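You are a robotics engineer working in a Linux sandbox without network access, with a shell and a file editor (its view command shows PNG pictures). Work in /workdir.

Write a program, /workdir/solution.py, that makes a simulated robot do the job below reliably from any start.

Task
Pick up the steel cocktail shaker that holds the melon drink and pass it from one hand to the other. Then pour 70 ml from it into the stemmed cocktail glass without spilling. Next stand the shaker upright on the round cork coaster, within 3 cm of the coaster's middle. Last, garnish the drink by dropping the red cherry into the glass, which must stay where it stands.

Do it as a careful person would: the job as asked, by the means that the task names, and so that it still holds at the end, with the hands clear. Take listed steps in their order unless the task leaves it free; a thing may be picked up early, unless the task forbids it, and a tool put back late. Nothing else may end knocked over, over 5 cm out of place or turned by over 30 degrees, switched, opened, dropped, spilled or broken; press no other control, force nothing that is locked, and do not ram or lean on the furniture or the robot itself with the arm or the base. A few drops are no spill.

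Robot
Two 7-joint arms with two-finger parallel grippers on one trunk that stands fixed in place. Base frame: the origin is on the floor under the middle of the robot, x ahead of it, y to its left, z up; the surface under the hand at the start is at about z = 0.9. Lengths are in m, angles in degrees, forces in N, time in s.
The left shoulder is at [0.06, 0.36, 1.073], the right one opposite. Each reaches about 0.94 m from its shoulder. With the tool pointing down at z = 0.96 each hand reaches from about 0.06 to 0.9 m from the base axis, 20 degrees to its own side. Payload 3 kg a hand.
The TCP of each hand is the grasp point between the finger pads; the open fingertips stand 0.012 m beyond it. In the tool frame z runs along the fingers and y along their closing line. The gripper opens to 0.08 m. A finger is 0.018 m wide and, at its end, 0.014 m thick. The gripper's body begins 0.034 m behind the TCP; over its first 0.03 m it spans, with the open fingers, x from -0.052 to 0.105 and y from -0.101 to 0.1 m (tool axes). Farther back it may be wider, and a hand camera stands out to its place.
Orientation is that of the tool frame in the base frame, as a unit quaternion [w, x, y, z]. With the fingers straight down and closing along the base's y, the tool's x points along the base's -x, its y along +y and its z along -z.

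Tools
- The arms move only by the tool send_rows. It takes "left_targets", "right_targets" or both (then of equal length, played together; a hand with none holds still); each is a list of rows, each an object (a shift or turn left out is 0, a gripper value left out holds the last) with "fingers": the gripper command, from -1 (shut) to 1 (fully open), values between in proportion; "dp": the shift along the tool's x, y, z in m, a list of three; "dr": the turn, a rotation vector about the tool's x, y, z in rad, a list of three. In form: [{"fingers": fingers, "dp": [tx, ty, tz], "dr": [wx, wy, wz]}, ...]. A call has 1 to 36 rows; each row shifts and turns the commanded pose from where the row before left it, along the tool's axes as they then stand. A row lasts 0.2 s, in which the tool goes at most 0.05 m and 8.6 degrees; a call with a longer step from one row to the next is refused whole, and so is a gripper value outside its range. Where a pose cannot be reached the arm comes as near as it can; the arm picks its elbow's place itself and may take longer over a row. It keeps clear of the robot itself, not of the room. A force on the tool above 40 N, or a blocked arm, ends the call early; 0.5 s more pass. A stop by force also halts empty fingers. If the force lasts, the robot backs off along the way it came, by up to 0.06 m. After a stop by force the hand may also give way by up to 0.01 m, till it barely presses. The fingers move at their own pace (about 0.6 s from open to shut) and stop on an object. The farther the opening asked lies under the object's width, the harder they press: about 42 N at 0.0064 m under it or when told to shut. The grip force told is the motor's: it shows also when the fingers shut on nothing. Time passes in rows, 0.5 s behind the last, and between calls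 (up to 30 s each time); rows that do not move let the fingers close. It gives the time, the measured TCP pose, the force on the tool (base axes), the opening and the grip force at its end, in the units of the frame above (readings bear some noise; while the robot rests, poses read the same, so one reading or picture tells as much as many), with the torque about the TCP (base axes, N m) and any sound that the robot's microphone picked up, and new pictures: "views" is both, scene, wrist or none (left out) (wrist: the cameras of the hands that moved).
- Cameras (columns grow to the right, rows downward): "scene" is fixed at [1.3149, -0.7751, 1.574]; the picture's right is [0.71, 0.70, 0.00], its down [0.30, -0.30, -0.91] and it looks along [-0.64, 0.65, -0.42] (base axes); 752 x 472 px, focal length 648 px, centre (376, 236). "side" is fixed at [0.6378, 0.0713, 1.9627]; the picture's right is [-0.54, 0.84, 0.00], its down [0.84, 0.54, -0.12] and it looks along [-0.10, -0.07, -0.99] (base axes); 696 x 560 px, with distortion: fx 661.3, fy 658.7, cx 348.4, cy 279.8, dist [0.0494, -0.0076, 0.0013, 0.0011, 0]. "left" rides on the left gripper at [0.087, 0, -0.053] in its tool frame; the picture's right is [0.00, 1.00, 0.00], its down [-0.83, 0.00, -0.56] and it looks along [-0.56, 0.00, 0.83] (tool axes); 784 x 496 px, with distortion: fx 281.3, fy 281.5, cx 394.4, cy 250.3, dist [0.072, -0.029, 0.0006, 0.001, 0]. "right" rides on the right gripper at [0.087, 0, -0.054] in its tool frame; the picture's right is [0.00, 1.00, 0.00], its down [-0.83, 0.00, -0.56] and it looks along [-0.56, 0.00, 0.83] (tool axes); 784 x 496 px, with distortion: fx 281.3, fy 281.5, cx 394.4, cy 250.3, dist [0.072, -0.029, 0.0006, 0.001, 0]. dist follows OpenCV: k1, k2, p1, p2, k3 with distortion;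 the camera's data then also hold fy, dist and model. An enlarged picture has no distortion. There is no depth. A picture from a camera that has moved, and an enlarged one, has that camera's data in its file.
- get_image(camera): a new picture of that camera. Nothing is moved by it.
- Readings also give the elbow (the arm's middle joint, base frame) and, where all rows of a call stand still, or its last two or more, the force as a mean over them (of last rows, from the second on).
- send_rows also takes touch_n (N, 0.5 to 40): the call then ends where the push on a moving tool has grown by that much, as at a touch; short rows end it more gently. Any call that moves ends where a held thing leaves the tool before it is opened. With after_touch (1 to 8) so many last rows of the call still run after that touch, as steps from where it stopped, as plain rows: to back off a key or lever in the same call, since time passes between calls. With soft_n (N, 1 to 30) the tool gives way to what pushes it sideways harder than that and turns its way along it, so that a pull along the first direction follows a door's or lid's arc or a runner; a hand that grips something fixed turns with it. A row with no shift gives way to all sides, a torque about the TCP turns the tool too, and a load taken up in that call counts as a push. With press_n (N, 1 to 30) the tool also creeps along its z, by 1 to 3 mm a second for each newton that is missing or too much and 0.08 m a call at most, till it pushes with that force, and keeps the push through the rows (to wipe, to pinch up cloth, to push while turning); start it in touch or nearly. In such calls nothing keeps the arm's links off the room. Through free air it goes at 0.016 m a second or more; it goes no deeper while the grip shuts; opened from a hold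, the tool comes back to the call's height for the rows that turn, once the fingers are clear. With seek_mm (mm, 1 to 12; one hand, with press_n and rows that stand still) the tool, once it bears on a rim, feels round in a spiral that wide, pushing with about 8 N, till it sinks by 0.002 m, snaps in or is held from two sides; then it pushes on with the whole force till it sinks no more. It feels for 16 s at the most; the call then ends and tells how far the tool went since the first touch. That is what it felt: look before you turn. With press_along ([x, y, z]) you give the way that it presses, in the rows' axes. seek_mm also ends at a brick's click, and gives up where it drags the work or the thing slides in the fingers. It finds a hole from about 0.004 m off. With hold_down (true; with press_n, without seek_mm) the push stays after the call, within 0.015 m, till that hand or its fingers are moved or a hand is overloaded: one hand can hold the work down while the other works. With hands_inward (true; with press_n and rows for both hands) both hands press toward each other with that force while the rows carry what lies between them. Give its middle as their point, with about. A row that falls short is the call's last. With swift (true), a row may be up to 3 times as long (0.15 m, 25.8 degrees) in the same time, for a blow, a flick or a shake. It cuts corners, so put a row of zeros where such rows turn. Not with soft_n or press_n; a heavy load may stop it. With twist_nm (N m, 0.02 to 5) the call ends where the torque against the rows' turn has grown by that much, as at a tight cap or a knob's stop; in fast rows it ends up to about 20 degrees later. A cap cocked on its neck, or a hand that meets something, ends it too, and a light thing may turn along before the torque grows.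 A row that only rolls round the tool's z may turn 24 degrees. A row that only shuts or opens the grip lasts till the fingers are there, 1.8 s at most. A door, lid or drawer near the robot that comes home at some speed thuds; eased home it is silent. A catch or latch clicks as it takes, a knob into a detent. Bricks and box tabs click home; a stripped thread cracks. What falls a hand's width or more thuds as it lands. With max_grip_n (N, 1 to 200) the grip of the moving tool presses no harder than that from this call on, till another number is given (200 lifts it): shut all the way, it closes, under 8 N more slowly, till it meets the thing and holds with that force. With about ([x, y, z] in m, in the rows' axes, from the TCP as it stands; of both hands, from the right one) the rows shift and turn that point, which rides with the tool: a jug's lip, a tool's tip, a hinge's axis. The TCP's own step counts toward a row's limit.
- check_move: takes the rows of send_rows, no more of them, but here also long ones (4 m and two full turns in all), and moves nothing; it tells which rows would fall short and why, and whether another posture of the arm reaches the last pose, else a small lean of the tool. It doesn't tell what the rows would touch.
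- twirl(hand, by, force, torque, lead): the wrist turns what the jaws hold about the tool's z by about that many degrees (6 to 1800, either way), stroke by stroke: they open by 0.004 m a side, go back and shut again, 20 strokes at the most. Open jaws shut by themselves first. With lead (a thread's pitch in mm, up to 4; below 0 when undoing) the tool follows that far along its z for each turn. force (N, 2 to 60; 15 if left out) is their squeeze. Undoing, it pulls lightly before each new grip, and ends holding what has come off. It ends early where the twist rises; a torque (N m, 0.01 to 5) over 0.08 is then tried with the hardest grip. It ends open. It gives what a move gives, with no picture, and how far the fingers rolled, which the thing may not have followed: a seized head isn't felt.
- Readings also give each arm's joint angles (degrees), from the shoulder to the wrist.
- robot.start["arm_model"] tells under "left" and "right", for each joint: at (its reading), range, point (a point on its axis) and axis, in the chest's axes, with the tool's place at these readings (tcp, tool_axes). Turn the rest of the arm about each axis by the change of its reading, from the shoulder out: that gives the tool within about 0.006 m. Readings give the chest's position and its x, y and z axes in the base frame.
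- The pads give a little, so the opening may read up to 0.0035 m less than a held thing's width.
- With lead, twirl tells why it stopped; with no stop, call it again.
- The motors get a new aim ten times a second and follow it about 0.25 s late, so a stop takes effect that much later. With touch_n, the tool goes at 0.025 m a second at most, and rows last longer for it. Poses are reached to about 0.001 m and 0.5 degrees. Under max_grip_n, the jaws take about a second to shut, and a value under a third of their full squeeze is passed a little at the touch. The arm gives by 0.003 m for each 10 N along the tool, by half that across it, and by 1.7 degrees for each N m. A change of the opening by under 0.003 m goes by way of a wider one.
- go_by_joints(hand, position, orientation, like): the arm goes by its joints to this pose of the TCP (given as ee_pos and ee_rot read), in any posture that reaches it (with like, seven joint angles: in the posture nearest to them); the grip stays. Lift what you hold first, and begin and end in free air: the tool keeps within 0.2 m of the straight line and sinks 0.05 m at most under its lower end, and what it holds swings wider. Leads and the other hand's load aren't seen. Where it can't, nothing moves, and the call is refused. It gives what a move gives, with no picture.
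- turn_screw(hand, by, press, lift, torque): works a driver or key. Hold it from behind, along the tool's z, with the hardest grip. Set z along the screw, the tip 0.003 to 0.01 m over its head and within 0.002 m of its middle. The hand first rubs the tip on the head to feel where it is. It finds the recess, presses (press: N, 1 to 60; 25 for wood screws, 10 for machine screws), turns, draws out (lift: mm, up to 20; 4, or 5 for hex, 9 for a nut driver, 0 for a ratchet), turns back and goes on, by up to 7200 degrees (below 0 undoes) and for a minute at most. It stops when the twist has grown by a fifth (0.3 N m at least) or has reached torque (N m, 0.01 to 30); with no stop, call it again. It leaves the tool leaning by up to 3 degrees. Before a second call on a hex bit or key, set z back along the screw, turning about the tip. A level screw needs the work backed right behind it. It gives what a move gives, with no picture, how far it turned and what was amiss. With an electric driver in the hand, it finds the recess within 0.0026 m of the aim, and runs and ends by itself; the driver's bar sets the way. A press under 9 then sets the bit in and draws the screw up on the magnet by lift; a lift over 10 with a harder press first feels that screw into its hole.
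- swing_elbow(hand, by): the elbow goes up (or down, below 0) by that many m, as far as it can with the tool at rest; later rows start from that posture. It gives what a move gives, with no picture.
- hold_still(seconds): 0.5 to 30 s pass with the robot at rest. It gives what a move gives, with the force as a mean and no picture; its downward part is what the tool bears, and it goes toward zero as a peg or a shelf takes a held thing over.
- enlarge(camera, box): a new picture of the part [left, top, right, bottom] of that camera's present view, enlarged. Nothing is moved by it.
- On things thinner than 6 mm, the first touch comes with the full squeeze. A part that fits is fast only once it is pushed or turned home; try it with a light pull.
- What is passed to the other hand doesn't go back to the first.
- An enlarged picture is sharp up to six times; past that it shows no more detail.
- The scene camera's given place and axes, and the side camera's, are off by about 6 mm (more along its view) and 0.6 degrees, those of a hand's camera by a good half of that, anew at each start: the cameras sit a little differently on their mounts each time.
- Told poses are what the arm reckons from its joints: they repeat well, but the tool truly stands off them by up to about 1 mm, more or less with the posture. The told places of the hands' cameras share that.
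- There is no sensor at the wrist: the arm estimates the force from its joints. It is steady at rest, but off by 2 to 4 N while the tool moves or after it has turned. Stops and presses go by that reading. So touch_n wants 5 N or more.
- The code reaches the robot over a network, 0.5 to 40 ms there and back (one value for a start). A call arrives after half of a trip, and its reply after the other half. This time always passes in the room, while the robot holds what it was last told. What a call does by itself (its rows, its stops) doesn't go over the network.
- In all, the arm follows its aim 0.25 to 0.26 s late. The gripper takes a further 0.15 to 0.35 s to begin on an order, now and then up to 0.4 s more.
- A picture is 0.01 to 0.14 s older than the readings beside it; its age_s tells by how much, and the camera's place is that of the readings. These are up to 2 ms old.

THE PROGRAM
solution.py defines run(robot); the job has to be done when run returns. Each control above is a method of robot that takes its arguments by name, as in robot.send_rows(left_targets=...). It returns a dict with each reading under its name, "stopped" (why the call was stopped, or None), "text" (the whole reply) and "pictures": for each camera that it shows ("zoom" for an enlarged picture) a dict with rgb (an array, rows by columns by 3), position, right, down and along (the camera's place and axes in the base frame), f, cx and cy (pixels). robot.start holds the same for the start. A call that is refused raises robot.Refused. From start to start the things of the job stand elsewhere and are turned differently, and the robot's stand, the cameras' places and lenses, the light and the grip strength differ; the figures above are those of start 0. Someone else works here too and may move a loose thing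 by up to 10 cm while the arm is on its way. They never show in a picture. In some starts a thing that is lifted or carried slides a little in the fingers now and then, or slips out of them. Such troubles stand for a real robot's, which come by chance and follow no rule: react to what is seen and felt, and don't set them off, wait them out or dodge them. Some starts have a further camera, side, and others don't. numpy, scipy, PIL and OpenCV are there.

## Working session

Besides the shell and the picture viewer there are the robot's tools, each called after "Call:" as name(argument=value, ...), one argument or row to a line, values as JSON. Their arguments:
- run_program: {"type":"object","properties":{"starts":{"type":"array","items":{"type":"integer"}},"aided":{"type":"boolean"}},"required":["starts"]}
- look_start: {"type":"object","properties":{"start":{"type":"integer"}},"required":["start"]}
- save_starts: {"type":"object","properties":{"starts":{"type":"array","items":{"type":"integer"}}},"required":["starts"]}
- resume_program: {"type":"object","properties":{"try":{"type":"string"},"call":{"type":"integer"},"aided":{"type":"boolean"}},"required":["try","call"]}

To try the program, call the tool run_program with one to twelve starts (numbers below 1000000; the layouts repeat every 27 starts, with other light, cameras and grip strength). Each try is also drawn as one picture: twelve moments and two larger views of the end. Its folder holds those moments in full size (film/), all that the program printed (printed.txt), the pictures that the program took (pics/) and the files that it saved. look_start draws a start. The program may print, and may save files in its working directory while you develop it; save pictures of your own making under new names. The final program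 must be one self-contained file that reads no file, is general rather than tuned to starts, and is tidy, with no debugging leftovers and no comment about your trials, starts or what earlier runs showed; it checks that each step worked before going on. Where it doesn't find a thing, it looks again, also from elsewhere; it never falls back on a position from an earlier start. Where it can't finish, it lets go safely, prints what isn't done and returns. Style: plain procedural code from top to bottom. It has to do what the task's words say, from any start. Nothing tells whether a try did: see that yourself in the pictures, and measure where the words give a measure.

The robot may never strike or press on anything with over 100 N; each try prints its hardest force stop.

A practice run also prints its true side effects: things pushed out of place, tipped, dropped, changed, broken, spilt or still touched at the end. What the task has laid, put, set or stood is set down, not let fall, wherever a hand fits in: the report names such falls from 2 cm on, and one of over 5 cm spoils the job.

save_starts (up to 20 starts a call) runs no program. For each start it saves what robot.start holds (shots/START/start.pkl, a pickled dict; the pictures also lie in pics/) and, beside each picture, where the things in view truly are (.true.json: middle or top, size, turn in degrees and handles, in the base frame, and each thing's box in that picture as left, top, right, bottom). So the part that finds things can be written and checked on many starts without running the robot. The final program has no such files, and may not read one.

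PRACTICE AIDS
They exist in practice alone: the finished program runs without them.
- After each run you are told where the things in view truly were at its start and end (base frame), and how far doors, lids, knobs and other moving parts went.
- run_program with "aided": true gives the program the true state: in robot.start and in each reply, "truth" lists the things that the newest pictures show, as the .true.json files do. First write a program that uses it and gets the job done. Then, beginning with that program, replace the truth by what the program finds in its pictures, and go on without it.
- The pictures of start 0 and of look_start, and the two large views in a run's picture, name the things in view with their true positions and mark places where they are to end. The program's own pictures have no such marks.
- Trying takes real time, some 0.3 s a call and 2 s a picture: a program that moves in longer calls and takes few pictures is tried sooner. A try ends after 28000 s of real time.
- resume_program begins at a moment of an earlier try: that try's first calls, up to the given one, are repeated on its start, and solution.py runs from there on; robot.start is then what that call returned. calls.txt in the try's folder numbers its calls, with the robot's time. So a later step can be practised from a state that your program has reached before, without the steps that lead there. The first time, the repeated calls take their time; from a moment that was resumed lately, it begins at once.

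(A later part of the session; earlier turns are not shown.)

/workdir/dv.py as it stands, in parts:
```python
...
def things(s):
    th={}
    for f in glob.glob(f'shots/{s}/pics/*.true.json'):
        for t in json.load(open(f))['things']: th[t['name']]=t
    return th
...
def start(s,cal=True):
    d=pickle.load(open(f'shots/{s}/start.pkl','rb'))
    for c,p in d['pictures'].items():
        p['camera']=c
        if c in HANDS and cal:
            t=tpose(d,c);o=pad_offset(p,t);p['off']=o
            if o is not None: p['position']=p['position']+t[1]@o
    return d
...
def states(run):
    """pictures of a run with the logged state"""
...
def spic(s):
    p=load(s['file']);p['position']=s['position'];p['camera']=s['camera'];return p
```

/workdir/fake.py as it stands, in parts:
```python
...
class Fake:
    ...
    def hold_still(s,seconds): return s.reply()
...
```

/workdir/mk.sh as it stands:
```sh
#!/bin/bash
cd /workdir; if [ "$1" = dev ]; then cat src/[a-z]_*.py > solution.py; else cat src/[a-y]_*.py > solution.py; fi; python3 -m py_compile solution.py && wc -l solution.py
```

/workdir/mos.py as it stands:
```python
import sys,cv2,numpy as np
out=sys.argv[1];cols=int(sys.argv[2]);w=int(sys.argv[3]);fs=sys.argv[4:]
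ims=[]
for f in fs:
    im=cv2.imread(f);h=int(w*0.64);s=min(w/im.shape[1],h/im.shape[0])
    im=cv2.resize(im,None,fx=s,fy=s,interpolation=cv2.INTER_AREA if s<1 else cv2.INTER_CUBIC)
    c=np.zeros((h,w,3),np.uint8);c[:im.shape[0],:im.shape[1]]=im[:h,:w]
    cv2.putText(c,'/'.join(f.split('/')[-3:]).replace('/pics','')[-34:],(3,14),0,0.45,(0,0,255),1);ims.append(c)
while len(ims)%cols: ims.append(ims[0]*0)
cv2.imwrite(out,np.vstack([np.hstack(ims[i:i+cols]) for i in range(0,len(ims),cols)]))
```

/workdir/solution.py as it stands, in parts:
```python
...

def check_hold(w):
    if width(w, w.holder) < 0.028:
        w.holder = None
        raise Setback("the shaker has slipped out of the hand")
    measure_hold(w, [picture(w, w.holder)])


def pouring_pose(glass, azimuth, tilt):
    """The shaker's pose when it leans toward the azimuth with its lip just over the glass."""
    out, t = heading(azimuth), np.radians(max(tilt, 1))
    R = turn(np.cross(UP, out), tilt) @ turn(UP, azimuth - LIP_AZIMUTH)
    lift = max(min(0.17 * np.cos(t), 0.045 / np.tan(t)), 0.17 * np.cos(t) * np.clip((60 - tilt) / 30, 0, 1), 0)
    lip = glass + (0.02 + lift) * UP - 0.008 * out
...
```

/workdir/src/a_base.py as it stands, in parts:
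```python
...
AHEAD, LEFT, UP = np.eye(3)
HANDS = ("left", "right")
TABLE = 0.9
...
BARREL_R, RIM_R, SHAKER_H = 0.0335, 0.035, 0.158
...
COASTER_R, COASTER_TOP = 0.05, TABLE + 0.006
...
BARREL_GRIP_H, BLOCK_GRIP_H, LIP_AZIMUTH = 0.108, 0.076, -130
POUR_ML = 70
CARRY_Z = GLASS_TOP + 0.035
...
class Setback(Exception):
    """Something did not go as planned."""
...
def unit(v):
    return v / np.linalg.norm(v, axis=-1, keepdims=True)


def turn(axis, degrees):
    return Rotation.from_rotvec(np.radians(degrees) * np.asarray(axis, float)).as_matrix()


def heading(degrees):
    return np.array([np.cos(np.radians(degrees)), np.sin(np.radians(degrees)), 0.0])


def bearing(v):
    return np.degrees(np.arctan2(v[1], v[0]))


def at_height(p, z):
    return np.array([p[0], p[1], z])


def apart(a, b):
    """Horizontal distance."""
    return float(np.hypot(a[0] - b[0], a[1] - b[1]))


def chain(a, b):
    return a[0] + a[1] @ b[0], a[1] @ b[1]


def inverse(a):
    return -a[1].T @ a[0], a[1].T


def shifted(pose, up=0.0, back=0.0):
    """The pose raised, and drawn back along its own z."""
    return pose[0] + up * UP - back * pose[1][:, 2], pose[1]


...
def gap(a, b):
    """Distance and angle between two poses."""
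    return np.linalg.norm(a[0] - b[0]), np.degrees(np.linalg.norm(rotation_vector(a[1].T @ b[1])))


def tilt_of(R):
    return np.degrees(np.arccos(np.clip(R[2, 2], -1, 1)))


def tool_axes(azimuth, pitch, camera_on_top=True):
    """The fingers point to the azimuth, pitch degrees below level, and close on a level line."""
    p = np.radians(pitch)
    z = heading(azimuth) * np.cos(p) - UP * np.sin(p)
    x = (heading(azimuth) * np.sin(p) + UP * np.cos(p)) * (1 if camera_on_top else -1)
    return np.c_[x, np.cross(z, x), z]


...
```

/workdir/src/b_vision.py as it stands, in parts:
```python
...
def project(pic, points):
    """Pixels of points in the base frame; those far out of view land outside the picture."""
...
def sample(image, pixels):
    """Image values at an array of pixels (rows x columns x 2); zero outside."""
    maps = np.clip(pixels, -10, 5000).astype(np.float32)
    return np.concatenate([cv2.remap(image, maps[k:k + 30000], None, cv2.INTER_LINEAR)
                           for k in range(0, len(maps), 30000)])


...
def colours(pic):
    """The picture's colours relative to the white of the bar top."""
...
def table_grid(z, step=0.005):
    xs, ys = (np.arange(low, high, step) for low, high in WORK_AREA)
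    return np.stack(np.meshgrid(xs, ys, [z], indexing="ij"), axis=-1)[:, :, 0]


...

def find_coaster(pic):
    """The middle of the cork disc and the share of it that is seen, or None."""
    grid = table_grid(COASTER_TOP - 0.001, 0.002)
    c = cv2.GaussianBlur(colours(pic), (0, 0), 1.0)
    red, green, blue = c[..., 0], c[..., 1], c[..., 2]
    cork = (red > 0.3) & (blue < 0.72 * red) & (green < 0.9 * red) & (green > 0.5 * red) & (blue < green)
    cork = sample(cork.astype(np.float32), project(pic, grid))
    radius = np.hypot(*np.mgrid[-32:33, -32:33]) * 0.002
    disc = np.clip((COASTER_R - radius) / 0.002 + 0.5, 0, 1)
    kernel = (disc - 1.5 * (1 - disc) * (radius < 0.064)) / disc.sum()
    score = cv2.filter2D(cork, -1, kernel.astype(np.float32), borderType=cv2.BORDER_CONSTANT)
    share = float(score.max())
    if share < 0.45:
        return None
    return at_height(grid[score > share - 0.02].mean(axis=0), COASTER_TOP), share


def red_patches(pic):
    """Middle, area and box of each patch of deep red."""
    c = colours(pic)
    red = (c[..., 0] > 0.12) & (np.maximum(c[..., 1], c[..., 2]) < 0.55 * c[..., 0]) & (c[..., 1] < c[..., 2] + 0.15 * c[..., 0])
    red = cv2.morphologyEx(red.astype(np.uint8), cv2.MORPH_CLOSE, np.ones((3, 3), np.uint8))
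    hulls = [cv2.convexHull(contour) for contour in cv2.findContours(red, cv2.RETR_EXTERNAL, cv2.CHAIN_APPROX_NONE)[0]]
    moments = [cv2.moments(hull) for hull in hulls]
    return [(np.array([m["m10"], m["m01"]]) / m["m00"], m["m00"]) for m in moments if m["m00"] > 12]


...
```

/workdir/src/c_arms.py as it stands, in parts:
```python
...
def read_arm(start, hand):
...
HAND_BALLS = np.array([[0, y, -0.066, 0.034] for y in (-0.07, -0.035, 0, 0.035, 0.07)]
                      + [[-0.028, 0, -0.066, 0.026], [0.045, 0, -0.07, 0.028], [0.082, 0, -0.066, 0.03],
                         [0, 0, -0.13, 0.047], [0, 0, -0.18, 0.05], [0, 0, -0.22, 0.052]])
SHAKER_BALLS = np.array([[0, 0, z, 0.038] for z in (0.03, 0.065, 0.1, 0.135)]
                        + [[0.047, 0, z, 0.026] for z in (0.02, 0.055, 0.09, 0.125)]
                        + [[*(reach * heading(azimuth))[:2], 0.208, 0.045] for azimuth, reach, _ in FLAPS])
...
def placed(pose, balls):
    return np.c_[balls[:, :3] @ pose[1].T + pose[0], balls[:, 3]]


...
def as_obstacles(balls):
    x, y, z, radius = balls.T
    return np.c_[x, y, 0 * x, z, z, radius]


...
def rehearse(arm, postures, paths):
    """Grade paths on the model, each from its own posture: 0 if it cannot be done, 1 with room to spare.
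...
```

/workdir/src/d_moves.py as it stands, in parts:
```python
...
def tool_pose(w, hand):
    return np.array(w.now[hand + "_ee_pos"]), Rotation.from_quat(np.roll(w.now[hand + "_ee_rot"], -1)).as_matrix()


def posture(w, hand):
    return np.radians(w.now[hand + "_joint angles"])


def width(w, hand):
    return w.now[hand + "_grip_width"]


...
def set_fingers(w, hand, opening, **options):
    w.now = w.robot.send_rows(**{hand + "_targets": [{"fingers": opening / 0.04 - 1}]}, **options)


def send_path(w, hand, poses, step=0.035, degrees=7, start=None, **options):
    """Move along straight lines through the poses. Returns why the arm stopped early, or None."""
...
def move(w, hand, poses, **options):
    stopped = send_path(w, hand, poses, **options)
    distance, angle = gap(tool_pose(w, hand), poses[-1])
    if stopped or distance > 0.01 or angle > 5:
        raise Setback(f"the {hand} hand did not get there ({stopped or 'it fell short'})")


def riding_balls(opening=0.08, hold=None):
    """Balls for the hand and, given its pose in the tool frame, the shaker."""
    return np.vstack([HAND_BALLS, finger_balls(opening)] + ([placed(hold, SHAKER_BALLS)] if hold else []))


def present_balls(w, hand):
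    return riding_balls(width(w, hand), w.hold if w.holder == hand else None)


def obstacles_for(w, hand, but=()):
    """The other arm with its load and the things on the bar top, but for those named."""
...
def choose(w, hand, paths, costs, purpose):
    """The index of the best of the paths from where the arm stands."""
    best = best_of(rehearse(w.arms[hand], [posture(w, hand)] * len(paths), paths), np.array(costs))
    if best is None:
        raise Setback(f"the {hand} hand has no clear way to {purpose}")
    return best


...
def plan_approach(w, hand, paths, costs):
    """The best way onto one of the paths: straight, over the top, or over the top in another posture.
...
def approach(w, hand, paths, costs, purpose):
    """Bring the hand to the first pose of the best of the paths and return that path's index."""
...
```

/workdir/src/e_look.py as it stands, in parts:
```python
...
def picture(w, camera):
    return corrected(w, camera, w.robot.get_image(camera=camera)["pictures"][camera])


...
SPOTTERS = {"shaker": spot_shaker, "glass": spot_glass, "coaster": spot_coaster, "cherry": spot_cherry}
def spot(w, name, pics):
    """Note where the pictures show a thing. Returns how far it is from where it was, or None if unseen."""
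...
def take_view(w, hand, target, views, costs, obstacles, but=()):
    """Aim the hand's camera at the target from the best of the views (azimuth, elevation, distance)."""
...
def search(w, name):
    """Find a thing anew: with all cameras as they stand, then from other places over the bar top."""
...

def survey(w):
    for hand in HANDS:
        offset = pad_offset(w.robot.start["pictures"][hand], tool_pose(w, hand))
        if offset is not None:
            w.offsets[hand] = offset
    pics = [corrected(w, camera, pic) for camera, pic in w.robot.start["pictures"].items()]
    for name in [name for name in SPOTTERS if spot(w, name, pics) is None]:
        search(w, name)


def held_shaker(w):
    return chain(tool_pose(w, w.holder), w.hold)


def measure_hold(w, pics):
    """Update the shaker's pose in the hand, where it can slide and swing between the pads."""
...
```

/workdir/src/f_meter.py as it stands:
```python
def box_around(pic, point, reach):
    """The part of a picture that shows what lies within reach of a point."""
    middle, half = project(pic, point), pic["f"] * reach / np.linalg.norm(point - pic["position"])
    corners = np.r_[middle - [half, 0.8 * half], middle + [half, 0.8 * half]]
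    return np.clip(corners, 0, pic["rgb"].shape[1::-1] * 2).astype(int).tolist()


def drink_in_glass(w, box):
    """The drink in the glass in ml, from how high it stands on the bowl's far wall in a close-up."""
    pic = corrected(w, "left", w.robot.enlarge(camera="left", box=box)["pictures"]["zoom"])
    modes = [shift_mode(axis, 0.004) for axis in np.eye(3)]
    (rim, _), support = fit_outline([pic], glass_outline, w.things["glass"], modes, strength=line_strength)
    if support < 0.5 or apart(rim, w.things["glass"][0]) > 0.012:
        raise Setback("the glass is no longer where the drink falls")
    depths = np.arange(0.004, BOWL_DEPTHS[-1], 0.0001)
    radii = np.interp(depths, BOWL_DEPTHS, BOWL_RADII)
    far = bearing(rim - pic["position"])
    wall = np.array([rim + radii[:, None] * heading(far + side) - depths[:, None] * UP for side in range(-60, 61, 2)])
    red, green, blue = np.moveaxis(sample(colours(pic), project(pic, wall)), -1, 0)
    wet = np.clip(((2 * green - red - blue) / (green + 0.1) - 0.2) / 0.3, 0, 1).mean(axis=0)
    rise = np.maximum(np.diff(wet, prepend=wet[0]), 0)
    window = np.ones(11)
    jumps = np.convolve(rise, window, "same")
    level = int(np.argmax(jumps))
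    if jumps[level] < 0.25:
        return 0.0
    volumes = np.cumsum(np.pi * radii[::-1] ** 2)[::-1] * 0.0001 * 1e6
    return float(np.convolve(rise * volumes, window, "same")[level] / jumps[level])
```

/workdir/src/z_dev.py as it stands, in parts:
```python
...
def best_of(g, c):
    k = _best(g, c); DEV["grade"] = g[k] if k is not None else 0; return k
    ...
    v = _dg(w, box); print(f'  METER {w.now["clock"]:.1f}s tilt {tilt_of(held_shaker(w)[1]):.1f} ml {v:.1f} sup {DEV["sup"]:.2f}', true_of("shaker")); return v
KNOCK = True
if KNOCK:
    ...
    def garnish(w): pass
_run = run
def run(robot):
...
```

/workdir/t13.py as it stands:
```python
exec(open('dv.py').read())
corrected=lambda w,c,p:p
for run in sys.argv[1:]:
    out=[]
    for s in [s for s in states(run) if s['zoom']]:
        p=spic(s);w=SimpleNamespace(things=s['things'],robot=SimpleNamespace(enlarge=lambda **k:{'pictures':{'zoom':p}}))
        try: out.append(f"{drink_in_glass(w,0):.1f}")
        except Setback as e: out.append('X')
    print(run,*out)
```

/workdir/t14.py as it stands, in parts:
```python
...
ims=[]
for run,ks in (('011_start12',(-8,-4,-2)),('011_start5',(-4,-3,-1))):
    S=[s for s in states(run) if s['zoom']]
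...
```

```bash
cd /workdir && python3 - <<'E'
exec(open('dv.py').read())
ims=[]
for run,ks in (('011_start5',(12,14,15,16)),('011_start12',(12,14,15,36))):
    S=[s for s in states(run) if s['zoom']]
    for k in ks:
        p=spic(S[k]);im=p['rgb'][60:460,110:680,::-1].copy();cv2.putText(im,f'{run} {k}',(3,20),0,0.7,(0,0,255),2);ims.append(cv2.resize(im,None,fx=0.55,fy=0.55,interpolation=cv2.INTER_AREA))
cv2.imwrite('/tmp/a.png',np.vstack([np.hstack(ims[:4]),np.hstack(ims[4:])]))
E
```

```text
(no output)
```

View /tmp/a.png

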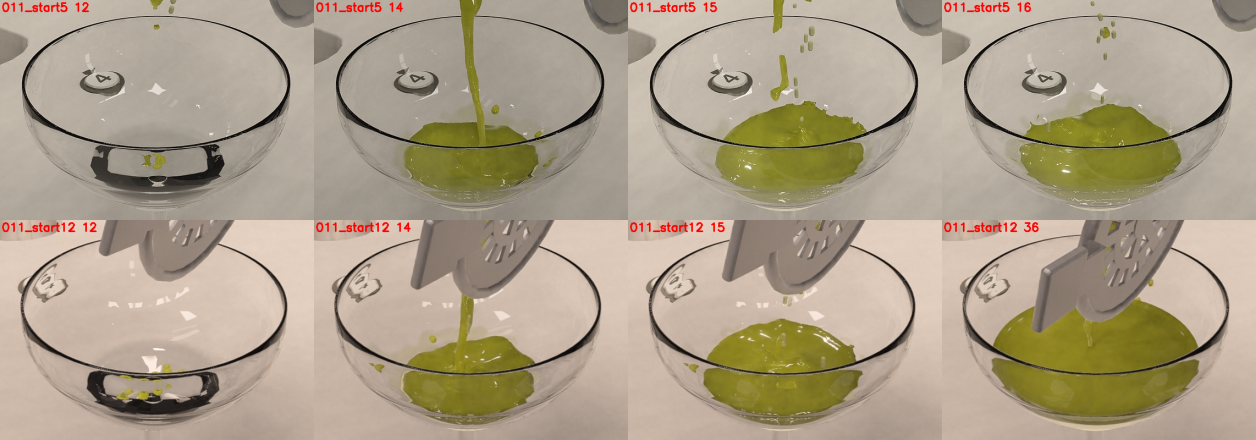

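```bash
cd /workdir && python3 - <<'E'
exec(open('dv.py').read())
from collections import defaultdict
D=defaultdict(list)
for s in range(27):
    th=things(s);c=np.array(th['coaster']['centre'])
    for n,t in th.items():
        p=np.array(t.get('centre',t.get('top')));D[n].append((s,p,t.get('size'),p-c))
for n,L in D.items():
    P=np.array([l[1] for l in L]);Q=np.array([l[3] for l in L])
    print(f'{n:28s}',len(L),P.min(0).round(2),P.max(0).round(2),L[0][2],'rel',Q.min(0)[:2].round(2),Q.max(0)[:2].round(2))
print([s for s in range(27) if not glob.glob(f'shots/{s}/pics/*side.png')])
E
cat t6.py
```

```text
right cocktail shaker        27 [ 0.53 -0.    0.98] [0.8  0.57 0.98] [0.068, 0.1, 0.158] rel [-0.2   0.26] [0.17 0.74]
cocktail glass               27 [ 0.59 -0.16  0.97] [0.85 0.21 0.97] [0.103, 0.1, 0.14] rel [-0.14 -0.05] [0.2  0.37]
coaster                      27 [ 0.58 -0.43  0.9 ] [0.85 0.07 0.9 ] [0.1, 0.1, 0.006] rel [0. 0.] [0. 0.]
cocktail cherry              27 [ 0.5  -0.05  0.91] [0.81 0.35 0.91] [0.022, 0.022, 0.02] rel [-0.23  0.14] [0.16 0.51]
right cocktail shaker strainer 27 [ 0.55 -0.04  1.1 ] [0.81 0.53 1.1 ] None rel [-0.19  0.22] [0.18 0.7 ]
right cocktail shaker lid    26 [0.55 0.04 1.1 ] [0.82 0.61 1.1 ] None rel [-0.18  0.3 ] [0.19 0.78]
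lime wedge                   2 [ 0.59 -0.4   0.91] [ 0.72 -0.35  0.91] [0.048, 0.021, 0.018] rel [-0.1  -0.15] [-0.05  0.03]
[]
exec(open('dv.py').read())
X,Y,Z=np.eye(3)
rng=np.random.default_rng(1)
for s in range(27):
    d=start(s);S,G,C,Ch=truth(s);t=time.time();o=[]
    for cams in (['left'],['right'],['left','right']):
        pics=[d['pictures'][c] for c in cams]
        g=S+np.r_[rng.normal(0,0.006,2),0]
        p,sup=fit_outline(pics,shaker_outline,(g,np.eye(3)),[shift_mode(X,0.01),shift_mode(Y,0.01),turn_mode(Z,20)])
        o.append(f'{(p[0]-S)[0]*1000:5.1f} {(p[0]-S)[1]*1000:5.1f} {bearing(p[1][:,0]):5.1f} {sup:.2f}')
    for cams in (['left'],['right']):
        pics=[d['pictures'][c] for c in cams]
        g=at_height(G,GLASS_TOP)+np.r_[rng.normal(0,0.006,2),0]
        p,sup=fit_outline(pics,glass_outline,(g,np.eye(3)),[shift_mode(X,0.01),shift_mode(Y,0.01)])
        o.append(f'{(p[0]-G)[0]*1000:5.1f} {(p[0]-G)[1]*1000:5.1f} {sup:.2f}')
    print(f'{s:2}',*o,f'{time.time()-t:.1f}s',sep=' | ')
```

Call:
save_starts(
  starts=[27,28,29,30,31,32,33,34,35,36,37,38,39,40,41,42,43,44,45,46],
)

```text
shots/27: start.pkl, pics/000_scene.true.json, pics/000_right.true.json, pics/000_left.true.json, pics/000_side.true.json
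shots/28: start.pkl, pics/000_scene.true.json, pics/000_right.true.json, pics/000_left.true.json, pics/000_side.true.json
shots/29: start.pkl, pics/000_scene.true.json, pics/000_right.true.json, pics/000_left.true.json, pics/000_side.true.json
shots/30: start.pkl, pics/000_scene.true.json, pics/000_right.true.json, pics/000_left.true.json, pics/000_side.true.json
shots/31: start.pkl, pics/000_scene.true.json, pics/000_right.true.json, pics/000_left.true.json, pics/000_side.true.json
shots/32: start.pkl, pics/000_scene.true.json, pics/000_right.true.json, pics/000_left.true.json, pics/000_side.true.json
shots/33: start.pkl, pics/000_scene.true.json, pics/000_right.true.json, pics/000_left.true.json, pics/000_side.true.json
shots/34: start.pkl, pics/000_scene.true.json, pics/000_right.true.json, pics/000_left.true.json, pics/000_side.true.json
shots/35: start.pkl, pics/000_scene.true.json, pics/000_right.true.json, pics/000_left.true.json, pics/000_side.true.json
shots/36: start.pkl, pics/000_scene.true.json, pics/000_right.true.json, pics/000_left.true.json, pics/000_side.true.json
shots/37: start.pkl, pics/000_scene.true.json, pics/000_right.true.json, pics/000_left.true.json, pics/000_side.true.json
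shots/38: start.pkl, pics/000_scene.true.json, pics/000_right.true.json, pics/000_left.true.json, pics/000_side.true.json
shots/39: start.pkl, pics/000_scene.true.json, pics/000_right.true.json, pics/000_left.true.json, pics/000_side.true.json
shots/40: start.pkl, pics/000_scene.true.json, pics/000_right.true.json, pics/000_left.true.json, pics/000_side.true.json
shots/41: start.pkl, pics/000_scene.true.json, pics/000_right.true.json, pics/000_left.true.json, pics/000_side.true.json
shots/42: start.pkl, pics/000_scene.true.json, pics/000_right.true.json, pics/000_left.true.json, pics/000_side.true.json
shots/43: start.pkl, pics/000_scene.true.json, pics/000_right.true.json, pics/000_left.true.json, pics/000_side.true.json
shots/44: start.pkl, pics/000_scene.true.json, pics/000_right.true.json, pics/000_left.true.json, pics/000_side.true.json
shots/45: start.pkl, pics/000_scene.true.json, pics/000_right.true.json, pics/000_left.true.json, pics/000_side.true.json
shots/46: start.pkl, pics/000_scene.true.json, pics/000_right.true.json, pics/000_left.true.json, pics/000_side.true.json
```

```bash
cd /workdir && python3 mos.py /tmp/a.png 3 460 $(for s in 0 3 14 23 24 18; do ls shots/$s/pics/*scene.png; done)
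```

```text
(no output)
```

View /tmp/a.png

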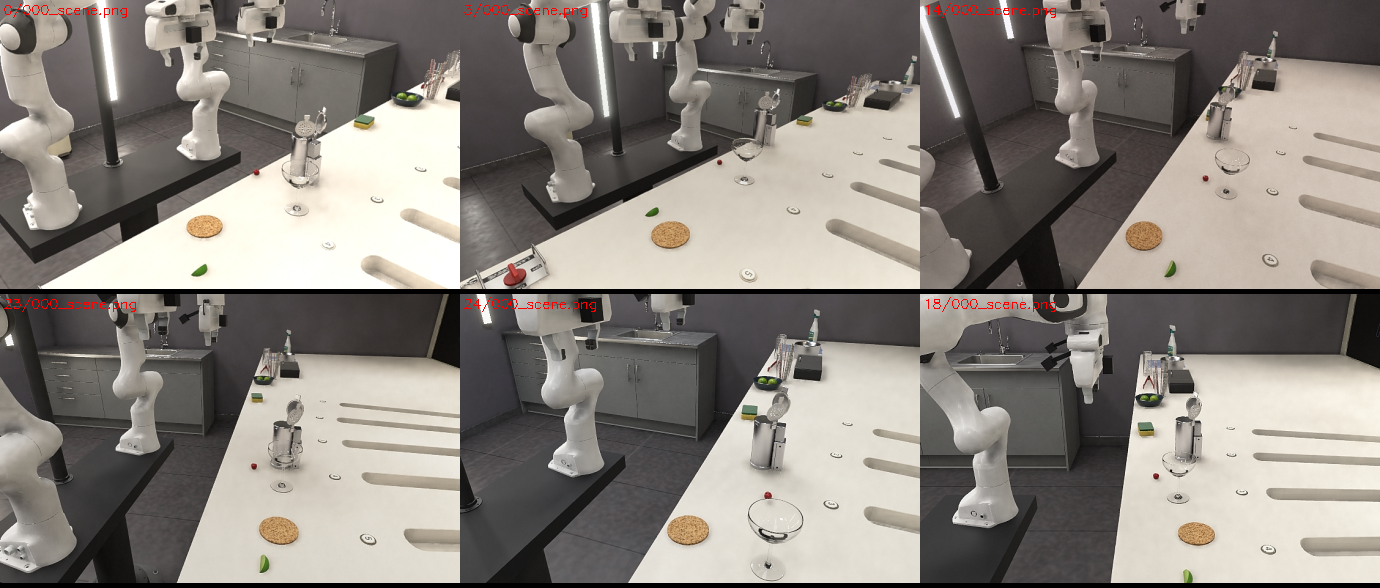

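```bash
cd /workdir && cp -r src src_bak1 && python3 - <<'E'
import re
p='src/f_meter.py';s=open(p).read()
a=s.index("    rise = np.maximum(np.diff")
s=s[:a]+'''    slices = np.pi * radii ** 2 * 0.0001 * 1e6
    rise = np.maximum(np.diff(wet, prepend=wet[0]), 0) * (depths < 0.042)
    jumps = np.convolve(rise, np.ones(11), "same")
    if jumps.max() < 0.25:  # no level line: little drink, or a choppy one
        return float(wet @ slices)
    under = np.cumsum(slices[::-1])[::-1]
    return float(np.convolve(rise * under, np.ones(11), "same")[jumps.argmax()] / jumps.max())


'''
open(p,'w').write(s)

p='src/b_vision.py';s=open(p).read()
a=s.index("def find_coaster");b=s.index("def red_patches")
s=s[:a]+'''def find_coaster(pic, hole=0.0, least=0.45):
    """The middle of the cork disc and the share of it that is seen outside a covered hole; or None."""
    grid = table_grid(COASTER_TOP - 0.001, 0.002)
    red, green, blue = np.moveaxis(cv2.GaussianBlur(colours(pic), (0, 0), 1.0), -1, 0)
    cork = (red > 0.3) & (blue < 0.72 * red) & (green < 0.9 * red) & (green > 0.5 * red) & (blue < green)
    cork = sample(cork.astype(np.float32), project(pic, grid))
    radius = np.hypot(*np.mgrid[-32:33, -32:33]) * 0.002
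    disc = np.clip((COASTER_R - radius) / 0.002 + 0.5, 0, 1)
    kernel = (disc * (radius >= hole) - 1.5 * (1 - disc) * (radius < 0.064)) / (disc * (radius >= hole)).sum()
    score = cv2.filter2D(cork, -1, kernel.astype(np.float32), borderType=cv2.BORDER_CONSTANT)
    share = float(score.max())
    if share < least:
        return None
    return at_height(grid[score > share - 0.02].mean(axis=0), COASTER_TOP), share


'''+s[b:]
s=s.replace('"""Middle, area and box of each patch of deep red."""','"""Middle and area of each patch of deep red."""')
open(p,'w').write(s)

p='src/e_look.py';s=open(p).read()
s=s.replace('''    for name in [name for name in SPOTTERS if spot(w, name, pics) is None]:
        search(w, name)
''','''    for name in [name for name in SPOTTERS if spot(w, name, pics) is None]:
        search(w, name)
''')
s+='''def check_hold(w):
    """Make sure that the shaker is still held. Returns whether it has slid since it was last measured."""
    if w.holder is None or width(w, w.holder) < 0.028:
        w.holder = None
        raise Setback("the shaker has slipped out of the hand")
    before = w.hold
    measure_hold(w, [picture(w, w.holder)])
    distance, angle = gap(inverse(before), inverse(w.hold))
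    return distance > 0.008 or angle > 6


'''
open(p,'w').write(s)
E
tail -32 src/e_look.py | head -22
cat > src/g_steps.py <<'E'
# ---------------------------------------------------------------- picking the shaker up and passing it on

def barrel_grip(azimuth):
    """The left hand's pose on the barrel, in the shaker's frame."""
    R = tool_axes(azimuth, 3)
    return BARREL_GRIP_H * UP - 0.002 * R[:, 2], R


def block_grip():
    """The right hand's pose on the block, in the shaker's frame."""
    return np.array([0.046, 0, BLOCK_GRIP_H]), tool_axes(180, 5)


def carried(w, shaker_pose):
    """The holding hand's pose that puts the shaker at a pose."""
    return chain(shaker_pose, inverse(w.hold))


def upright(pose, z):
    return at_height(pose[0], z), turn(UP, bearing(pose[1][:, 0]))


def stand_clear(w, hand):
    """Draw an empty hand back and up, toward its own side."""
    here = tool_pose(w, hand)
    side = LEFT if hand == "left" else -LEFT
    free = present_balls(w, hand), obstacles_for(w, hand)
    shifts = list(product((0.1, 0.05, 0), (0.15, 0.08, 0), (0.12, 0.05, 0)))
    paths = [[((shifted(here, up, back)[0] + out * side, here[1]), *free)] for back, up, out in shifts]
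    best = best_of(rehearse(w.arms[hand], [posture(w, hand)] * len(paths), paths), -2 * np.sum(shifts, axis=1))
    if best is not None:
        send_path(w, hand, [paths[best][0][0]])


def meeting_poses(w):
    """Poses of the shaker at which the right hand can take it, each with a cost."""
    poses = [(np.array([x, y, CARRY_Z]), turn(UP, spin))
             for x, y, spin in product((0.5, 0.58), (0.1, 0.0, -0.12), (-90, -75, -60, -45, -30))]
    free = riding_balls(), obstacles_for(w, "right", but=("arm", "shaker"))
    paths = [[(shifted(chain(pose, block_grip()), back=back), *free) for back in (0.1, 0)] for pose in poses]
    grades = rehearse(w.arms["right"], [posture(w, "right")] * len(paths), paths)
    return [(pose, 1 - np.sqrt(grade) + abs(pose[0][1]) / 2 + abs(bearing(pose[1][:, 0]) + 70) / 400)
            for pose, grade in zip(poses, grades) if grade > 0]


def ready_right_hand(w):
    """Turn the right hand toward the left one, well away from the things."""
    free = riding_balls(), obstacles_for(w, "right")
    paths = [[((np.array([0.5, y, 1.28]), tool_axes(100, 4)), *free)] for y in (-0.3, -0.36)]
    approach(w, "right", paths, [0, 0.05], "its waiting place")


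def line_up_on_barrel(w):
    """Bring the open left hand just before the barrel, following the shaker if it is moved. Returns the grip."""
    meetings = meeting_poses(w)
    for _ in range(5):
        shaker, empty = w.things["shaker"], riding_balls()
        everything, others = obstacles_for(w, "left"), obstacles_for(w, "left", but=("shaker",))
        standing = obstacles_for(w, "left", but=("arm", "shaker"))
        grips, paths, costs = [], [], []
        for azimuth, (meeting, cost) in product((-38, -30, -20, -10, 10, 20, 30, 38), meetings):
            grip = barrel_grip(azimuth)
            pose, passing, loaded = chain(shaker, grip), chain(meeting, grip), riding_balls(hold=inverse(grip))
            grips.append(grip)
            paths.append([(shifted(pose, 0.12, 0.1), empty, everything), (shifted(pose, 0, 0.07), empty, others),
                          (pose, empty, others), (shifted(pose, CARRY_Z - TABLE), loaded, others),
                          (passing, loaded, standing), (shifted(passing, back=0.1), empty, standing)])
            costs.append(cost + abs(azimuth + 20) / 500 + 0.3 * (abs(azimuth) > 35))
        grip = grips[approach(w, "left", paths, costs, "the shaker")]
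        pic = picture(w, "left")
        shift = spot(w, "shaker", [pic])
        spot(w, "glass", [pic])
        if shift is None:
            search(w, "shaker")
        elif shift < 0.02 and gap(shaker, w.things["shaker"])[1] < 12:
            move(w, "left", [shifted(chain(w.things["shaker"], grip), back=0.07)])
            shift = spot(w, "shaker", [picture(w, "left")])
            if shift is not None and shift < 0.012:
                return grip
            move(w, "left", [shifted(tool_pose(w, "left"), 0.1, 0.08)])
    raise Setback("the left hand could not be lined up on the shaker")


def let_go_of_shaker(w, hand):
    """Open the hand on the shaker, which stands or is in the other hand, and draw it back."""
    set_fingers(w, hand, 0.08 if hand == "left" else 0.07)
    if w.holder == hand:
        w.things["shaker"], w.holder = upright(held_shaker(w), TABLE), None
    send_path(w, hand, [shifted(tool_pose(w, hand), back=0.075)], step=0.015)


def lower_shaker(w, level):
    """Lower the shaker, upright, until it stands on what lies at this level."""
    hand, shaker = w.holder, held_shaker(w)
    if shaker[0][2] > level + 0.012:
        send_path(w, hand, [carried(w, upright(shaker, level + 0.008))], step=0.01)
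    send_path(w, hand, [carried(w, upright(shaker, level - 0.008))], step=0.001, touch_n=6)


def pick_up_shaker(w):
    ready_right_hand(w)
    for _ in range(5):
        grip = line_up_on_barrel(w)
        pose = chain(w.things["shaker"], grip)
        if send_path(w, "left", [shifted(pose, back=0.05), pose], step=0.01) is None:
            set_fingers(w, "left", 0)
        if 0.06 < width(w, "left") < 0.072:
            w.holder, w.hold, w.origins["shaker"] = "left", inverse(grip), w.things.pop("shaker")[0]
            send_path(w, "left", [shifted(pose, 0.025)], step=0.008)
            seen = measure_hold(w, [picture(w, "left")])
            if width(w, "left") > 0.06 and seen and inverse(w.hold)[0][2] < 0.136:
                return
            lower_shaker(w, TABLE)
        let_go_of_shaker(w, "left")
    raise Setback("the shaker did not stay in the left hand")


def take_by_block(w, shaker):
    """Grip the shaker's block with the right hand, from just before it. Returns whether that worked."""
    pose = chain(shaker, block_grip())
    if send_path(w, "right", [shifted(pose, back=0.045), pose], step=0.01) is None:
        set_fingers(w, "right", 0)
        if 0.033 < width(w, "right") < 0.046:
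            w.holder, w.hold = "right", inverse(block_grip())
            w.things.pop("shaker", None)
            return True
    let_go_of_shaker(w, "right")
    return False


def pass_shaker(w):
    move(w, "left", [carried(w, upright(held_shaker(w), CARRY_Z))], step=0.025, degrees=5)
    check_hold(w)
    meetings, others = meeting_poses(w), obstacles_for(w, "left")
    paths = [[(carried(w, meeting), present_balls(w, "left"), others),
              (shifted(carried(w, meeting), back=0.1), riding_balls(), others)] for meeting, _ in meetings]
    meeting = meetings[choose(w, "left", paths, [cost for _, cost in meetings], "the right hand")][0]
    move(w, "left", [carried(w, meeting)], step=0.025, degrees=5)
    set_fingers(w, "right", 0.066)
    for _ in range(4):
        check_hold(w)
        if tilt_of(held_shaker(w)[1]) > 4:
            move(w, "left", [carried(w, meeting)], step=0.01, degrees=3)
        move(w, "right", [shifted(chain(held_shaker(w), block_grip()), back=0.08)])
        before = held_shaker(w)
        steady = measure_hold(w, [picture(w, hand) for hand in HANDS]) and gap(before, held_shaker(w))[1] < 8
        if steady and take_by_block(w, held_shaker(w)):
            let_go_of_shaker(w, "left")
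            return
    raise Setback("the right hand did not get hold of the shaker's block")


def fetch_shaker(w):
    """Get the shaker from wherever it is into the right hand, by way of the left."""
    if w.holder is None:
        if "shaker" not in w.things:
            set_fingers(w, "left", 0.08)
            search(w, "shaker")
        pick_up_shaker(w)
    pass_shaker(w)


# ---------------------------------------------------------------- pouring

def pouring_pose(glass, azimuth, tilt):
    """The shaker's pose when it leans toward the azimuth with its lip just over the glass."""
    out, t = heading(azimuth), np.radians(max(tilt, 1))
    R = turn(np.cross(UP, out), tilt) @ turn(UP, azimuth - LIP_AZIMUTH)
    lift = max(min(0.17 * np.cos(t), 0.045 / np.tan(t)), 0.17 * np.cos(t) * np.clip((60 - tilt) / 30, 0, 1), 0)
    lip = glass + (0.023 + lift) * UP - 0.008 * out
    return lip - R @ (RIM_R * heading(LIP_AZIMUTH) + SHAKER_H * UP), R


def beside_glass(glass, azimuth):
    position, R = pouring_pose(glass, azimuth, 0)
    return at_height(position, CARRY_Z) - 0.07 * heading(azimuth), R


def line_up_on_glass(w):
    """Bring the shaker beside the glass and the left camera opposite it. Returns the azimuth of the pour."""
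    for _ in range(5):
        stand_clear(w, "left")
        check_hold(w)
        glass = w.things["glass"][0]
        everything, standing = obstacles_for(w, "right"), obstacles_for(w, "right", but=("arm",))
        azimuths = (125, 115, 135, 105, 145, 95, 85)
        paths = [[(carried(w, beside_glass(glass, azimuth)), present_balls(w, "right"), everything)]
                 + [(carried(w, pouring_pose(glass, azimuth, tilt)), riding_balls(0.042), standing)
                    for tilt in (0, 30, 60, 80, 98)] for azimuth in azimuths]
        azimuth = azimuths[choose(w, "right", paths, [abs(a - 125) / 300 for a in azimuths], "the glass")]
        move(w, "right", [carried(w, beside_glass(glass, azimuth))], step=0.025, degrees=5)
        swept = [as_obstacles(placed(pouring_pose(glass, azimuth, tilt), SHAKER_BALLS)) for tilt in (45, 65, 80, 95)]
        views = list(product(azimuth - 180 + np.arange(-45, 46, 15), (35, 42), (0.25, 0.3)))
        costs = [abs(side - azimuth + 185) / 100 + (elevation - 35) / 100 + far for side, elevation, far in views]
        take_view(w, "left", glass - 0.02 * UP, views, costs, np.vstack([obstacles_for(w, "left")] + swept), ("glass",))
        shift = spot(w, "glass", [picture(w, "left")])
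        if shift is None:
            search(w, "glass")
        elif shift < 0.015:
            return azimuth
    raise Setback("the shaker could not be lined up on the glass")


def tip_shaker(w, azimuth, tilts):
    """Tip the shaker about its lip from the first of the tilts through the others. A repeated tilt is a pause."""
    steps = [np.linspace(old, new, 2 + int(abs(new - old) / 4))[1:] for old, new in zip(tilts, tilts[1:])]
    poses = [carried(w, pouring_pose(w.things["glass"][0], azimuth, tilt)) for tilt in np.hstack([tilts[0], *steps])]
    move(w, "right", poses[1:], start=poses[0])


def pour(w):
    """Pour in ever smaller dashes, and read the level after each one while no drink is falling."""
    azimuth = line_up_on_glass(w)
    box = box_around(picture(w, "left"), w.things["glass"][0] - 0.015 * UP, 0.07)
    poured = drink_in_glass(w, box)
    check_hold(w)
    hold, rest, tilt = w.hold, 0, 58
    move(w, "right", [carried(w, pouring_pose(w.things["glass"][0], azimuth, 0))], step=0.02)
    try:
        tip_shaker(w, azimuth, [0, tilt - 3])
        rest = tilt - 3
        while poured < POUR_ML - 1.5:
            if tilt > 102:
                raise Setback(f"the shaker gave only {poured:.0f} ml")
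            if check_hold(w):
                raise Setback("the shaker keeps sliding in the hand")
            w.hold = hold
            tip_shaker(w, azimuth, [rest, tilt - 1.5] + [tilt] * 6 + [tilt - 1.5] + [tilt - 3] * 6)
            rest, before, poured = tilt - 3, poured, drink_in_glass(w, box)
            wanted = max((POUR_ML - poured) / 2, 2.5)
            tilt += np.clip((wanted - 0.5 * max(poured - before, 0)) / ML_PER_DEGREE, -1, 2.5)
    finally:
        if w.holder:
            w.hold, measured = hold, w.hold
            tip_shaker(w, azimuth, [rest, 0])
            move(w, "right", [carried(w, beside_glass(w.things["glass"][0], azimuth))], step=0.02)
            w.hold = measured
    poured = drink_in_glass(w, box)
    if poured < POUR_ML - 4:
        raise Setback(f"only {poured:.0f} ml are in the glass")
    print(f"Poured {poured:.0f} ml.")


# ---------------------------------------------------------------- standing the shaker down

def standing_pose(place, R):
    """The shaker's pose that has a place between the barrel's middle and that of its whole base."""
    return place - 0.008 * R[:, 0], R


def bring_shaker_over(w, place):
    """Carry the shaker to 5 cm over a place, turned so that the hand can leave it there."""
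    hand = w.holder
    check_hold(w)
    lifted = carried(w, upright(held_shaker(w), max(held_shaker(w)[0][2], CARRY_Z)))
    obstacles = obstacles_for(w, hand)
    loaded, empty = (present_balls(w, hand), obstacles), (riding_balls(), obstacles)
    paths, costs = [], []
    for higher, spin in product((0, 0.06), range(0, 360, 10)):
        pose = carried(w, standing_pose(place, turn(UP, spin)))
        paths.append([(shifted(lifted, higher), *loaded), (shifted(pose, CARRY_Z - place[2] + higher), *loaded),
                      (shifted(pose, 0.05), *loaded), (pose, *loaded),
                      (shifted(pose, 0, 0.08), *empty), (shifted(pose, 0.15, 0.1), *empty)])
        costs.append(abs(bearing(pose[1][:, 2]) - (25 if hand == "right" else -25)) / 200 + higher)
    path = paths[choose(w, hand, paths, costs, "set the shaker down")]
    move(w, hand, [leg[0] for leg in path[:3]], step=0.025, degrees=5)


def set_shaker_down(w, place):
    hand = w.holder
    check_hold(w)
    pose = standing_pose(place, upright(held_shaker(w), 0)[1])
    move(w, hand, [carried(w, shifted(pose, 0.025))], step=0.01, degrees=3)
    lower_shaker(w, place[2])
    let_go_of_shaker(w, hand)


def line_up_on_coaster(w):
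    """Bring the shaker over the coaster and the left camera beside it, following the coaster if it is moved."""
    for _ in range(5):
        coaster = w.things["coaster"][0]
        bring_shaker_over(w, coaster)
        views = list(product(np.arange(-105, 16, 15), (30, 45), (0.3, 0.4, 0.5)))
        take_view(w, "left", coaster, views, [far / 2 for _, _, far in views], obstacles_for(w, "left"), ("shaker",))
        shift = spot(w, "coaster", [picture(w, camera) for camera in w.cameras if camera != "right"])
        if shift is not None and shift < 0.015:
            return
        stand_clear(w, "left")
        if shift is None:
            move(w, "right", [shifted(tool_pose(w, "right"), 0.15)], step=0.025)
            search(w, "coaster")
    raise Setback("the shaker could not be lined up on the coaster")


def stands_on_coaster(w):
    """Whether the hands' cameras show the shaker upright, with the coaster's edge close around its foot."""
    pics = [picture(w, hand) for hand in HANDS]
    if spot(w, "shaker", pics) is None:
        raise Setback("the shaker is not to be seen standing upright")
    foot = chain(w.things["shaker"], (0.008 * AHEAD, np.eye(3)))[0]
    finds = [find_coaster(pic, hole=0.04, least=0.2) for pic in pics]
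    return any(found and apart(found[0], foot) < 0.018 for found in finds)


def stand_shaker_on_coaster(w):
    for tries_left in (2, 1, 0):
        line_up_on_coaster(w)
        set_shaker_down(w, w.things["coaster"][0])
        done = stands_on_coaster(w)
        if done or not tries_left or not take_by_block(w, w.things["shaker"]):
            break
    for hand in HANDS:
        stand_clear(w, hand)
    if not done:
        print("Not done: the shaker does not stand at the coaster's middle.")


# ---------------------------------------------------------------- the cherry

def cherry_grip(cherry, azimuth, pitch):
    return at_height(cherry, TABLE + (0.0145 if pitch == 90 else 0.0175)), tool_axes(azimuth, pitch)


def drop_legs(w, azimuth, pitch, obstacles):
    pose = w.things["glass"][0] + (0.01 + 0.035 * np.cos(np.radians(pitch))) * UP, tool_axes(azimuth, pitch)
    return [(shifted(pose, 0.07), riding_balls(0.04), obstacles), (pose, HAND_BALLS, obstacles)]


def line_up_on_cherry(w):
    """Bring the hand that suits best just before the cherry, following it if it is moved. Returns hand and pose."""
    for _ in range(6):
        grips = list(product(np.arange(-180, 180, 22.5), (90, 72, 55)))
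        costs = [(90 - pitch) / 200 + extra for extra, (_, pitch) in product((0, 0.1), grips)]
        paths, worth = {}, {}
        for hand in HANDS:
            free = riding_balls(0.05), obstacles_for(w, hand, but=("cherry",))
            paths[hand] = []
            for drop_pitch, (azimuth, pitch) in product((75, 35), grips):
                pose = cherry_grip(w.things["cherry"][0], azimuth, pitch)
                above, before = shifted(pose, 0.15, 0.05), shifted(pose, back=0.05)
                paths[hand].append([(end, *free) for end in (above, before, pose, before, above)]
                                   + drop_legs(w, azimuth, drop_pitch, free[1]))
            plan = plan_approach(w, hand, paths[hand], costs)
            worth[hand] = plan[0] if plan else -np.inf
        hand = max(HANDS, key=worth.get)
        set_fingers(w, hand, 0.05)
        grip = grips[approach(w, hand, paths[hand], costs, "the cherry") % len(grips)]
        shift = spot(w, "cherry", [picture(w, hand)])
        if shift is None or shift < 0.02:
            move(w, hand, [shifted(cherry_grip(w.things["cherry"][0], *grip), back=0.05)], step=0.025)
            shift = spot(w, "cherry", [picture(w, hand)])
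            if shift is not None and shift < 0.012:
                return hand, cherry_grip(w.things["cherry"][0], *grip)
            move(w, hand, [shifted(tool_pose(w, hand), 0.15)])
        stand_clear(w, hand)
        if shift is None:
            search(w, "cherry")
    raise Setback("no hand could be lined up on the cherry")


def holds_cherry(w, hand):
    return 0.012 < width(w, hand) < 0.028


def pick_up_cherry(w):
    """Returns the hand that now holds the cherry well over the bar top, or None."""
    hand, pose = line_up_on_cherry(w)
    send_path(w, hand, [shifted(pose, back=0.03), pose], step=0.008)
    set_fingers(w, hand, 0, max_grip_n=15)
    w.origins["cherry"], before = pose, shifted(pose, back=0.05)
    send_path(w, hand, [before], step=0.015)
    if not holds_cherry(w, hand):
        set_fingers(w, hand, 0.05)
    send_path(w, hand, [shifted(before, 0.15)], step=0.02)
    return hand if holds_cherry(w, hand) else None


def drop_cherry(w, hand):
    """Carry the cherry over the glass and let it fall. Returns whether it left the fingers over the bowl."""
    for _ in range(4):
        ways = list(product(bearing(tool_pose(w, hand)[1][:, 0]) + np.array([0, -25, 25, -50, 50, -90, 90]), (75, 55, 35)))
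        obstacles = obstacles_for(w, hand, but=("cherry",))
        try:
            way = ways[approach(w, hand, [drop_legs(w, *way, obstacles) for way in ways],
                                np.arange(len(ways)) / 200, "the glass")]
        except Setback:
            if holds_cherry(w, hand):
                raise
        if not holds_cherry(w, hand):
            break
        shift = spot(w, "glass", [picture(w, hand)])
        if shift is None:
            search(w, "glass")
        elif shift < 0.015:
            over, pose = (leg[0] for leg in drop_legs(w, *way, obstacles))
            send_path(w, hand, [over, pose], step=0.015)
            break
    else:
        raise Setback("the cherry could not be lined up on the glass")
    over_bowl = apart(tool_pose(w, hand)[0], w.things["glass"][0]) < 0.03
    set_fingers(w, hand, 0.04)
    send_path(w, hand, [shifted(tool_pose(w, hand), 0.07)], step=0.02)
    stand_clear(w, hand)
    return over_bowl


def garnish(w):
    for _ in range(5):
        hand = next((hand for hand in HANDS if holds_cherry(w, hand)), None) or pick_up_cherry(w)
        if hand and drop_cherry(w, hand):
            if spot(w, "cherry", [picture(w, camera) for camera in w.cameras]) is None:
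                return
        else:
            search(w, "cherry")
    raise Setback("the cherry did not get into the glass")


# ---------------------------------------------------------------- the whole job

def attempt(w, step):
    """Do a step. After a setback, draw the empty hands back and take it up again."""
    for tries_left in (2, 1, 0):
        try:
            return step(w)
        except (Setback, w.robot.Refused):
            if not tries_left:
                raise
        for hand in HANDS:
            if hand != w.holder:
                stand_clear(w, hand)


def put_things_down(w):
    """Put what the hands still hold back on the bar top."""
    if w.holder:
        places = [w.origins["shaker"]] + ([w.things["coaster"][0]] if w.holder == "right" else [])
        for place in places[::-1] + [at_height(held_shaker(w)[0], TABLE)]:
            try:
                bring_shaker_over(w, place)
            except Setback:
                continue
            set_shaker_down(w, place)
            break
    for hand in HANDS:
        if holds_cherry(w, hand):
            pose, free = w.origins["cherry"], (riding_balls(0.05), obstacles_for(w, hand, but=("cherry",)))
            ends = shifted(pose, 0.15, 0.05), shifted(pose, back=0.05), pose
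            approach(w, hand, [[(end, *free) for end in ends]], [0], "put the cherry back")
            move(w, hand, ends, step=0.015)
            set_fingers(w, hand, 0.05)
            move(w, hand, ends[::-1], step=0.015)
        if hand != w.holder:
            stand_clear(w, hand)


def run(robot):
    w = SimpleNamespace(robot=robot, now=robot.start, cameras=list(robot.start["pictures"]),
                        arms={hand: read_arm(robot.start, hand) for hand in HANDS},
                        offsets={hand: np.zeros(3) for hand in HANDS}, things={}, origins={}, holder=None, hold=None)
    steps = [("finding the things", survey), ("picking up and passing the shaker", fetch_shaker), ("pouring", pour),
             ("standing the shaker on the coaster", stand_shaker_on_coaster), ("the garnish", garnish)]
    for k, (_, step) in enumerate(steps):
        try:
            attempt(w, step)
        except (Setback, robot.Refused) as trouble:
            print(f"Not done: {', '.join(name for name, _ in steps[k:])}; {trouble}.")
            try:
                put_things_down(w)
            except (Setback, robot.Refused) as more_trouble:
                print(f"What the hands hold could not be put down: {more_trouble}.")
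            return
E
sed -i 's/^POUR_ML = 70/POUR_ML, ML_PER_DEGREE = 70, 11/' src/a_base.py
python3 - <<'E'
p='/workdir/src/z_dev.py';s=open(p).read()
a=s.index("KNOCK = True");b=s.index("_run = run")
s=s[:a]+'''_fc = find_coaster
def find_coaster(pic, hole=0.0, least=0.45):
    r = _fc(pic, hole, least)
    if hole: print("  RING", pic["camera"], r)
    return r
_init = Setback.__init__
def _i(s, *a): print("  SETBACK", *a); _init(s, *a)
Setback.__init__ = _i
KNOCK = True
if KNOCK:
    def stand_shaker_on_coaster(w):
        p, R = tool_pose(w, "left"); g = w.things["glass"][0]
        move(w, "right", [shifted(tool_pose(w, "right"), 0.15)])
        set_fingers(w, "left", 0)
        d = unit(at_height(g - p, 0))
        send_path(w, "left", [(at_height(p, 1.03), R), (at_height(g, 1.03) - 0.11 * d, R)], step=0.02)
        send_path(w, "left", [(at_height(g, 1.015) + 0.08 * d, R)], step=0.1, swift=True)
        w.robot.hold_still(seconds=8)
    def garnish(w): pass
'''+s[b:]
open(p,'w').write(s)
E
./mk.sh dev; python3 t13.py 011_start5
```

```text
            w.offsets[hand] = offset
    pics = [corrected(w, camera, pic) for camera, pic in w.robot.start["pictures"].items()]
    for name in [name for name in SPOTTERS if spot(w, name, pics) is None]:
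        search(w, name)


def held_shaker(w):
    return chain(tool_pose(w, w.holder), w.hold)


def measure_hold(w, pics):
    """Update the shaker's pose in the hand, where it can slide and swing between the pads."""
    tcp, R = inverse(w.hold)
    modes = [shift_mode(R[:, 0], 0.012), shift_mode(R[:, 1], 0.0015), shift_mode(R[:, 2], 0.004),
             turn_mode(R[:, 1], 8, tcp), turn_mode(UP, 3 if w.holder == "left" else 0.5)]
    pose, support = fit_outline([shrunk(pic, 2) for pic in pics], shaker_outline, held_shaker(w), modes, searches=4)
    if support > 0.4:
        w.hold = chain(inverse(tool_pose(w, w.holder)), pose)
    return support > 0.4


def check_hold(w):
1472 solution.py
011_start5 0.0 0.0 0.0 0.0 0.0 0.0 0.0 0.0 0.0 0.0 0.0 0.0 0.3 13.6 8.4 23.1 16.8 19.4 20.4 24.4 28.9 34.3 34.6 37.5 46.4 54.6 51.8 57.9 64.1 64.2 59.0 58.7 58.6 58.6 58.9 64.9 66.8 66.9 66.9 67.0 61.9 67.5 62.4
```

```bash
cd /workdir && python3 - <<'E'
p='src/e_look.py';s=open(p).read()
s=s.replace('''def survey(w):
    for hand in HANDS:''','''def survey(w):
    """Learn from the first pictures how the hands' cameras sit and where the things are."""
    for hand in HANDS:''')
s=s.replace('''    for name in [name for name in SPOTTERS if spot(w, name, pics) is None]:
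        search(w, name)
''','''    for name in SPOTTERS:
        spot(w, name, pics)


def find_the_rest(w):
    for name in SPOTTERS:
        if name not in w.things:
            search(w, name)
''')
open(p,'w').write(s)
p='src/g_steps.py';s=open(p).read()
s=s.replace('''    steps = [("finding the things", survey), ("picking up and passing the shaker", fetch_shaker), ("pouring", pour),
             ("standing the shaker on the coaster", stand_shaker_on_coaster), ("the garnish", garnish)]
''','''    survey(w)
    steps = [("finding the things", find_the_rest), ("picking up and passing the shaker", fetch_shaker),
             ("pouring", pour), ("standing the shaker on the coaster", stand_shaker_on_coaster), ("the garnish", garnish)]
''')
open(p,'w').write(s)
E
./mk.sh dev
```

```text
1480 solution.py
```

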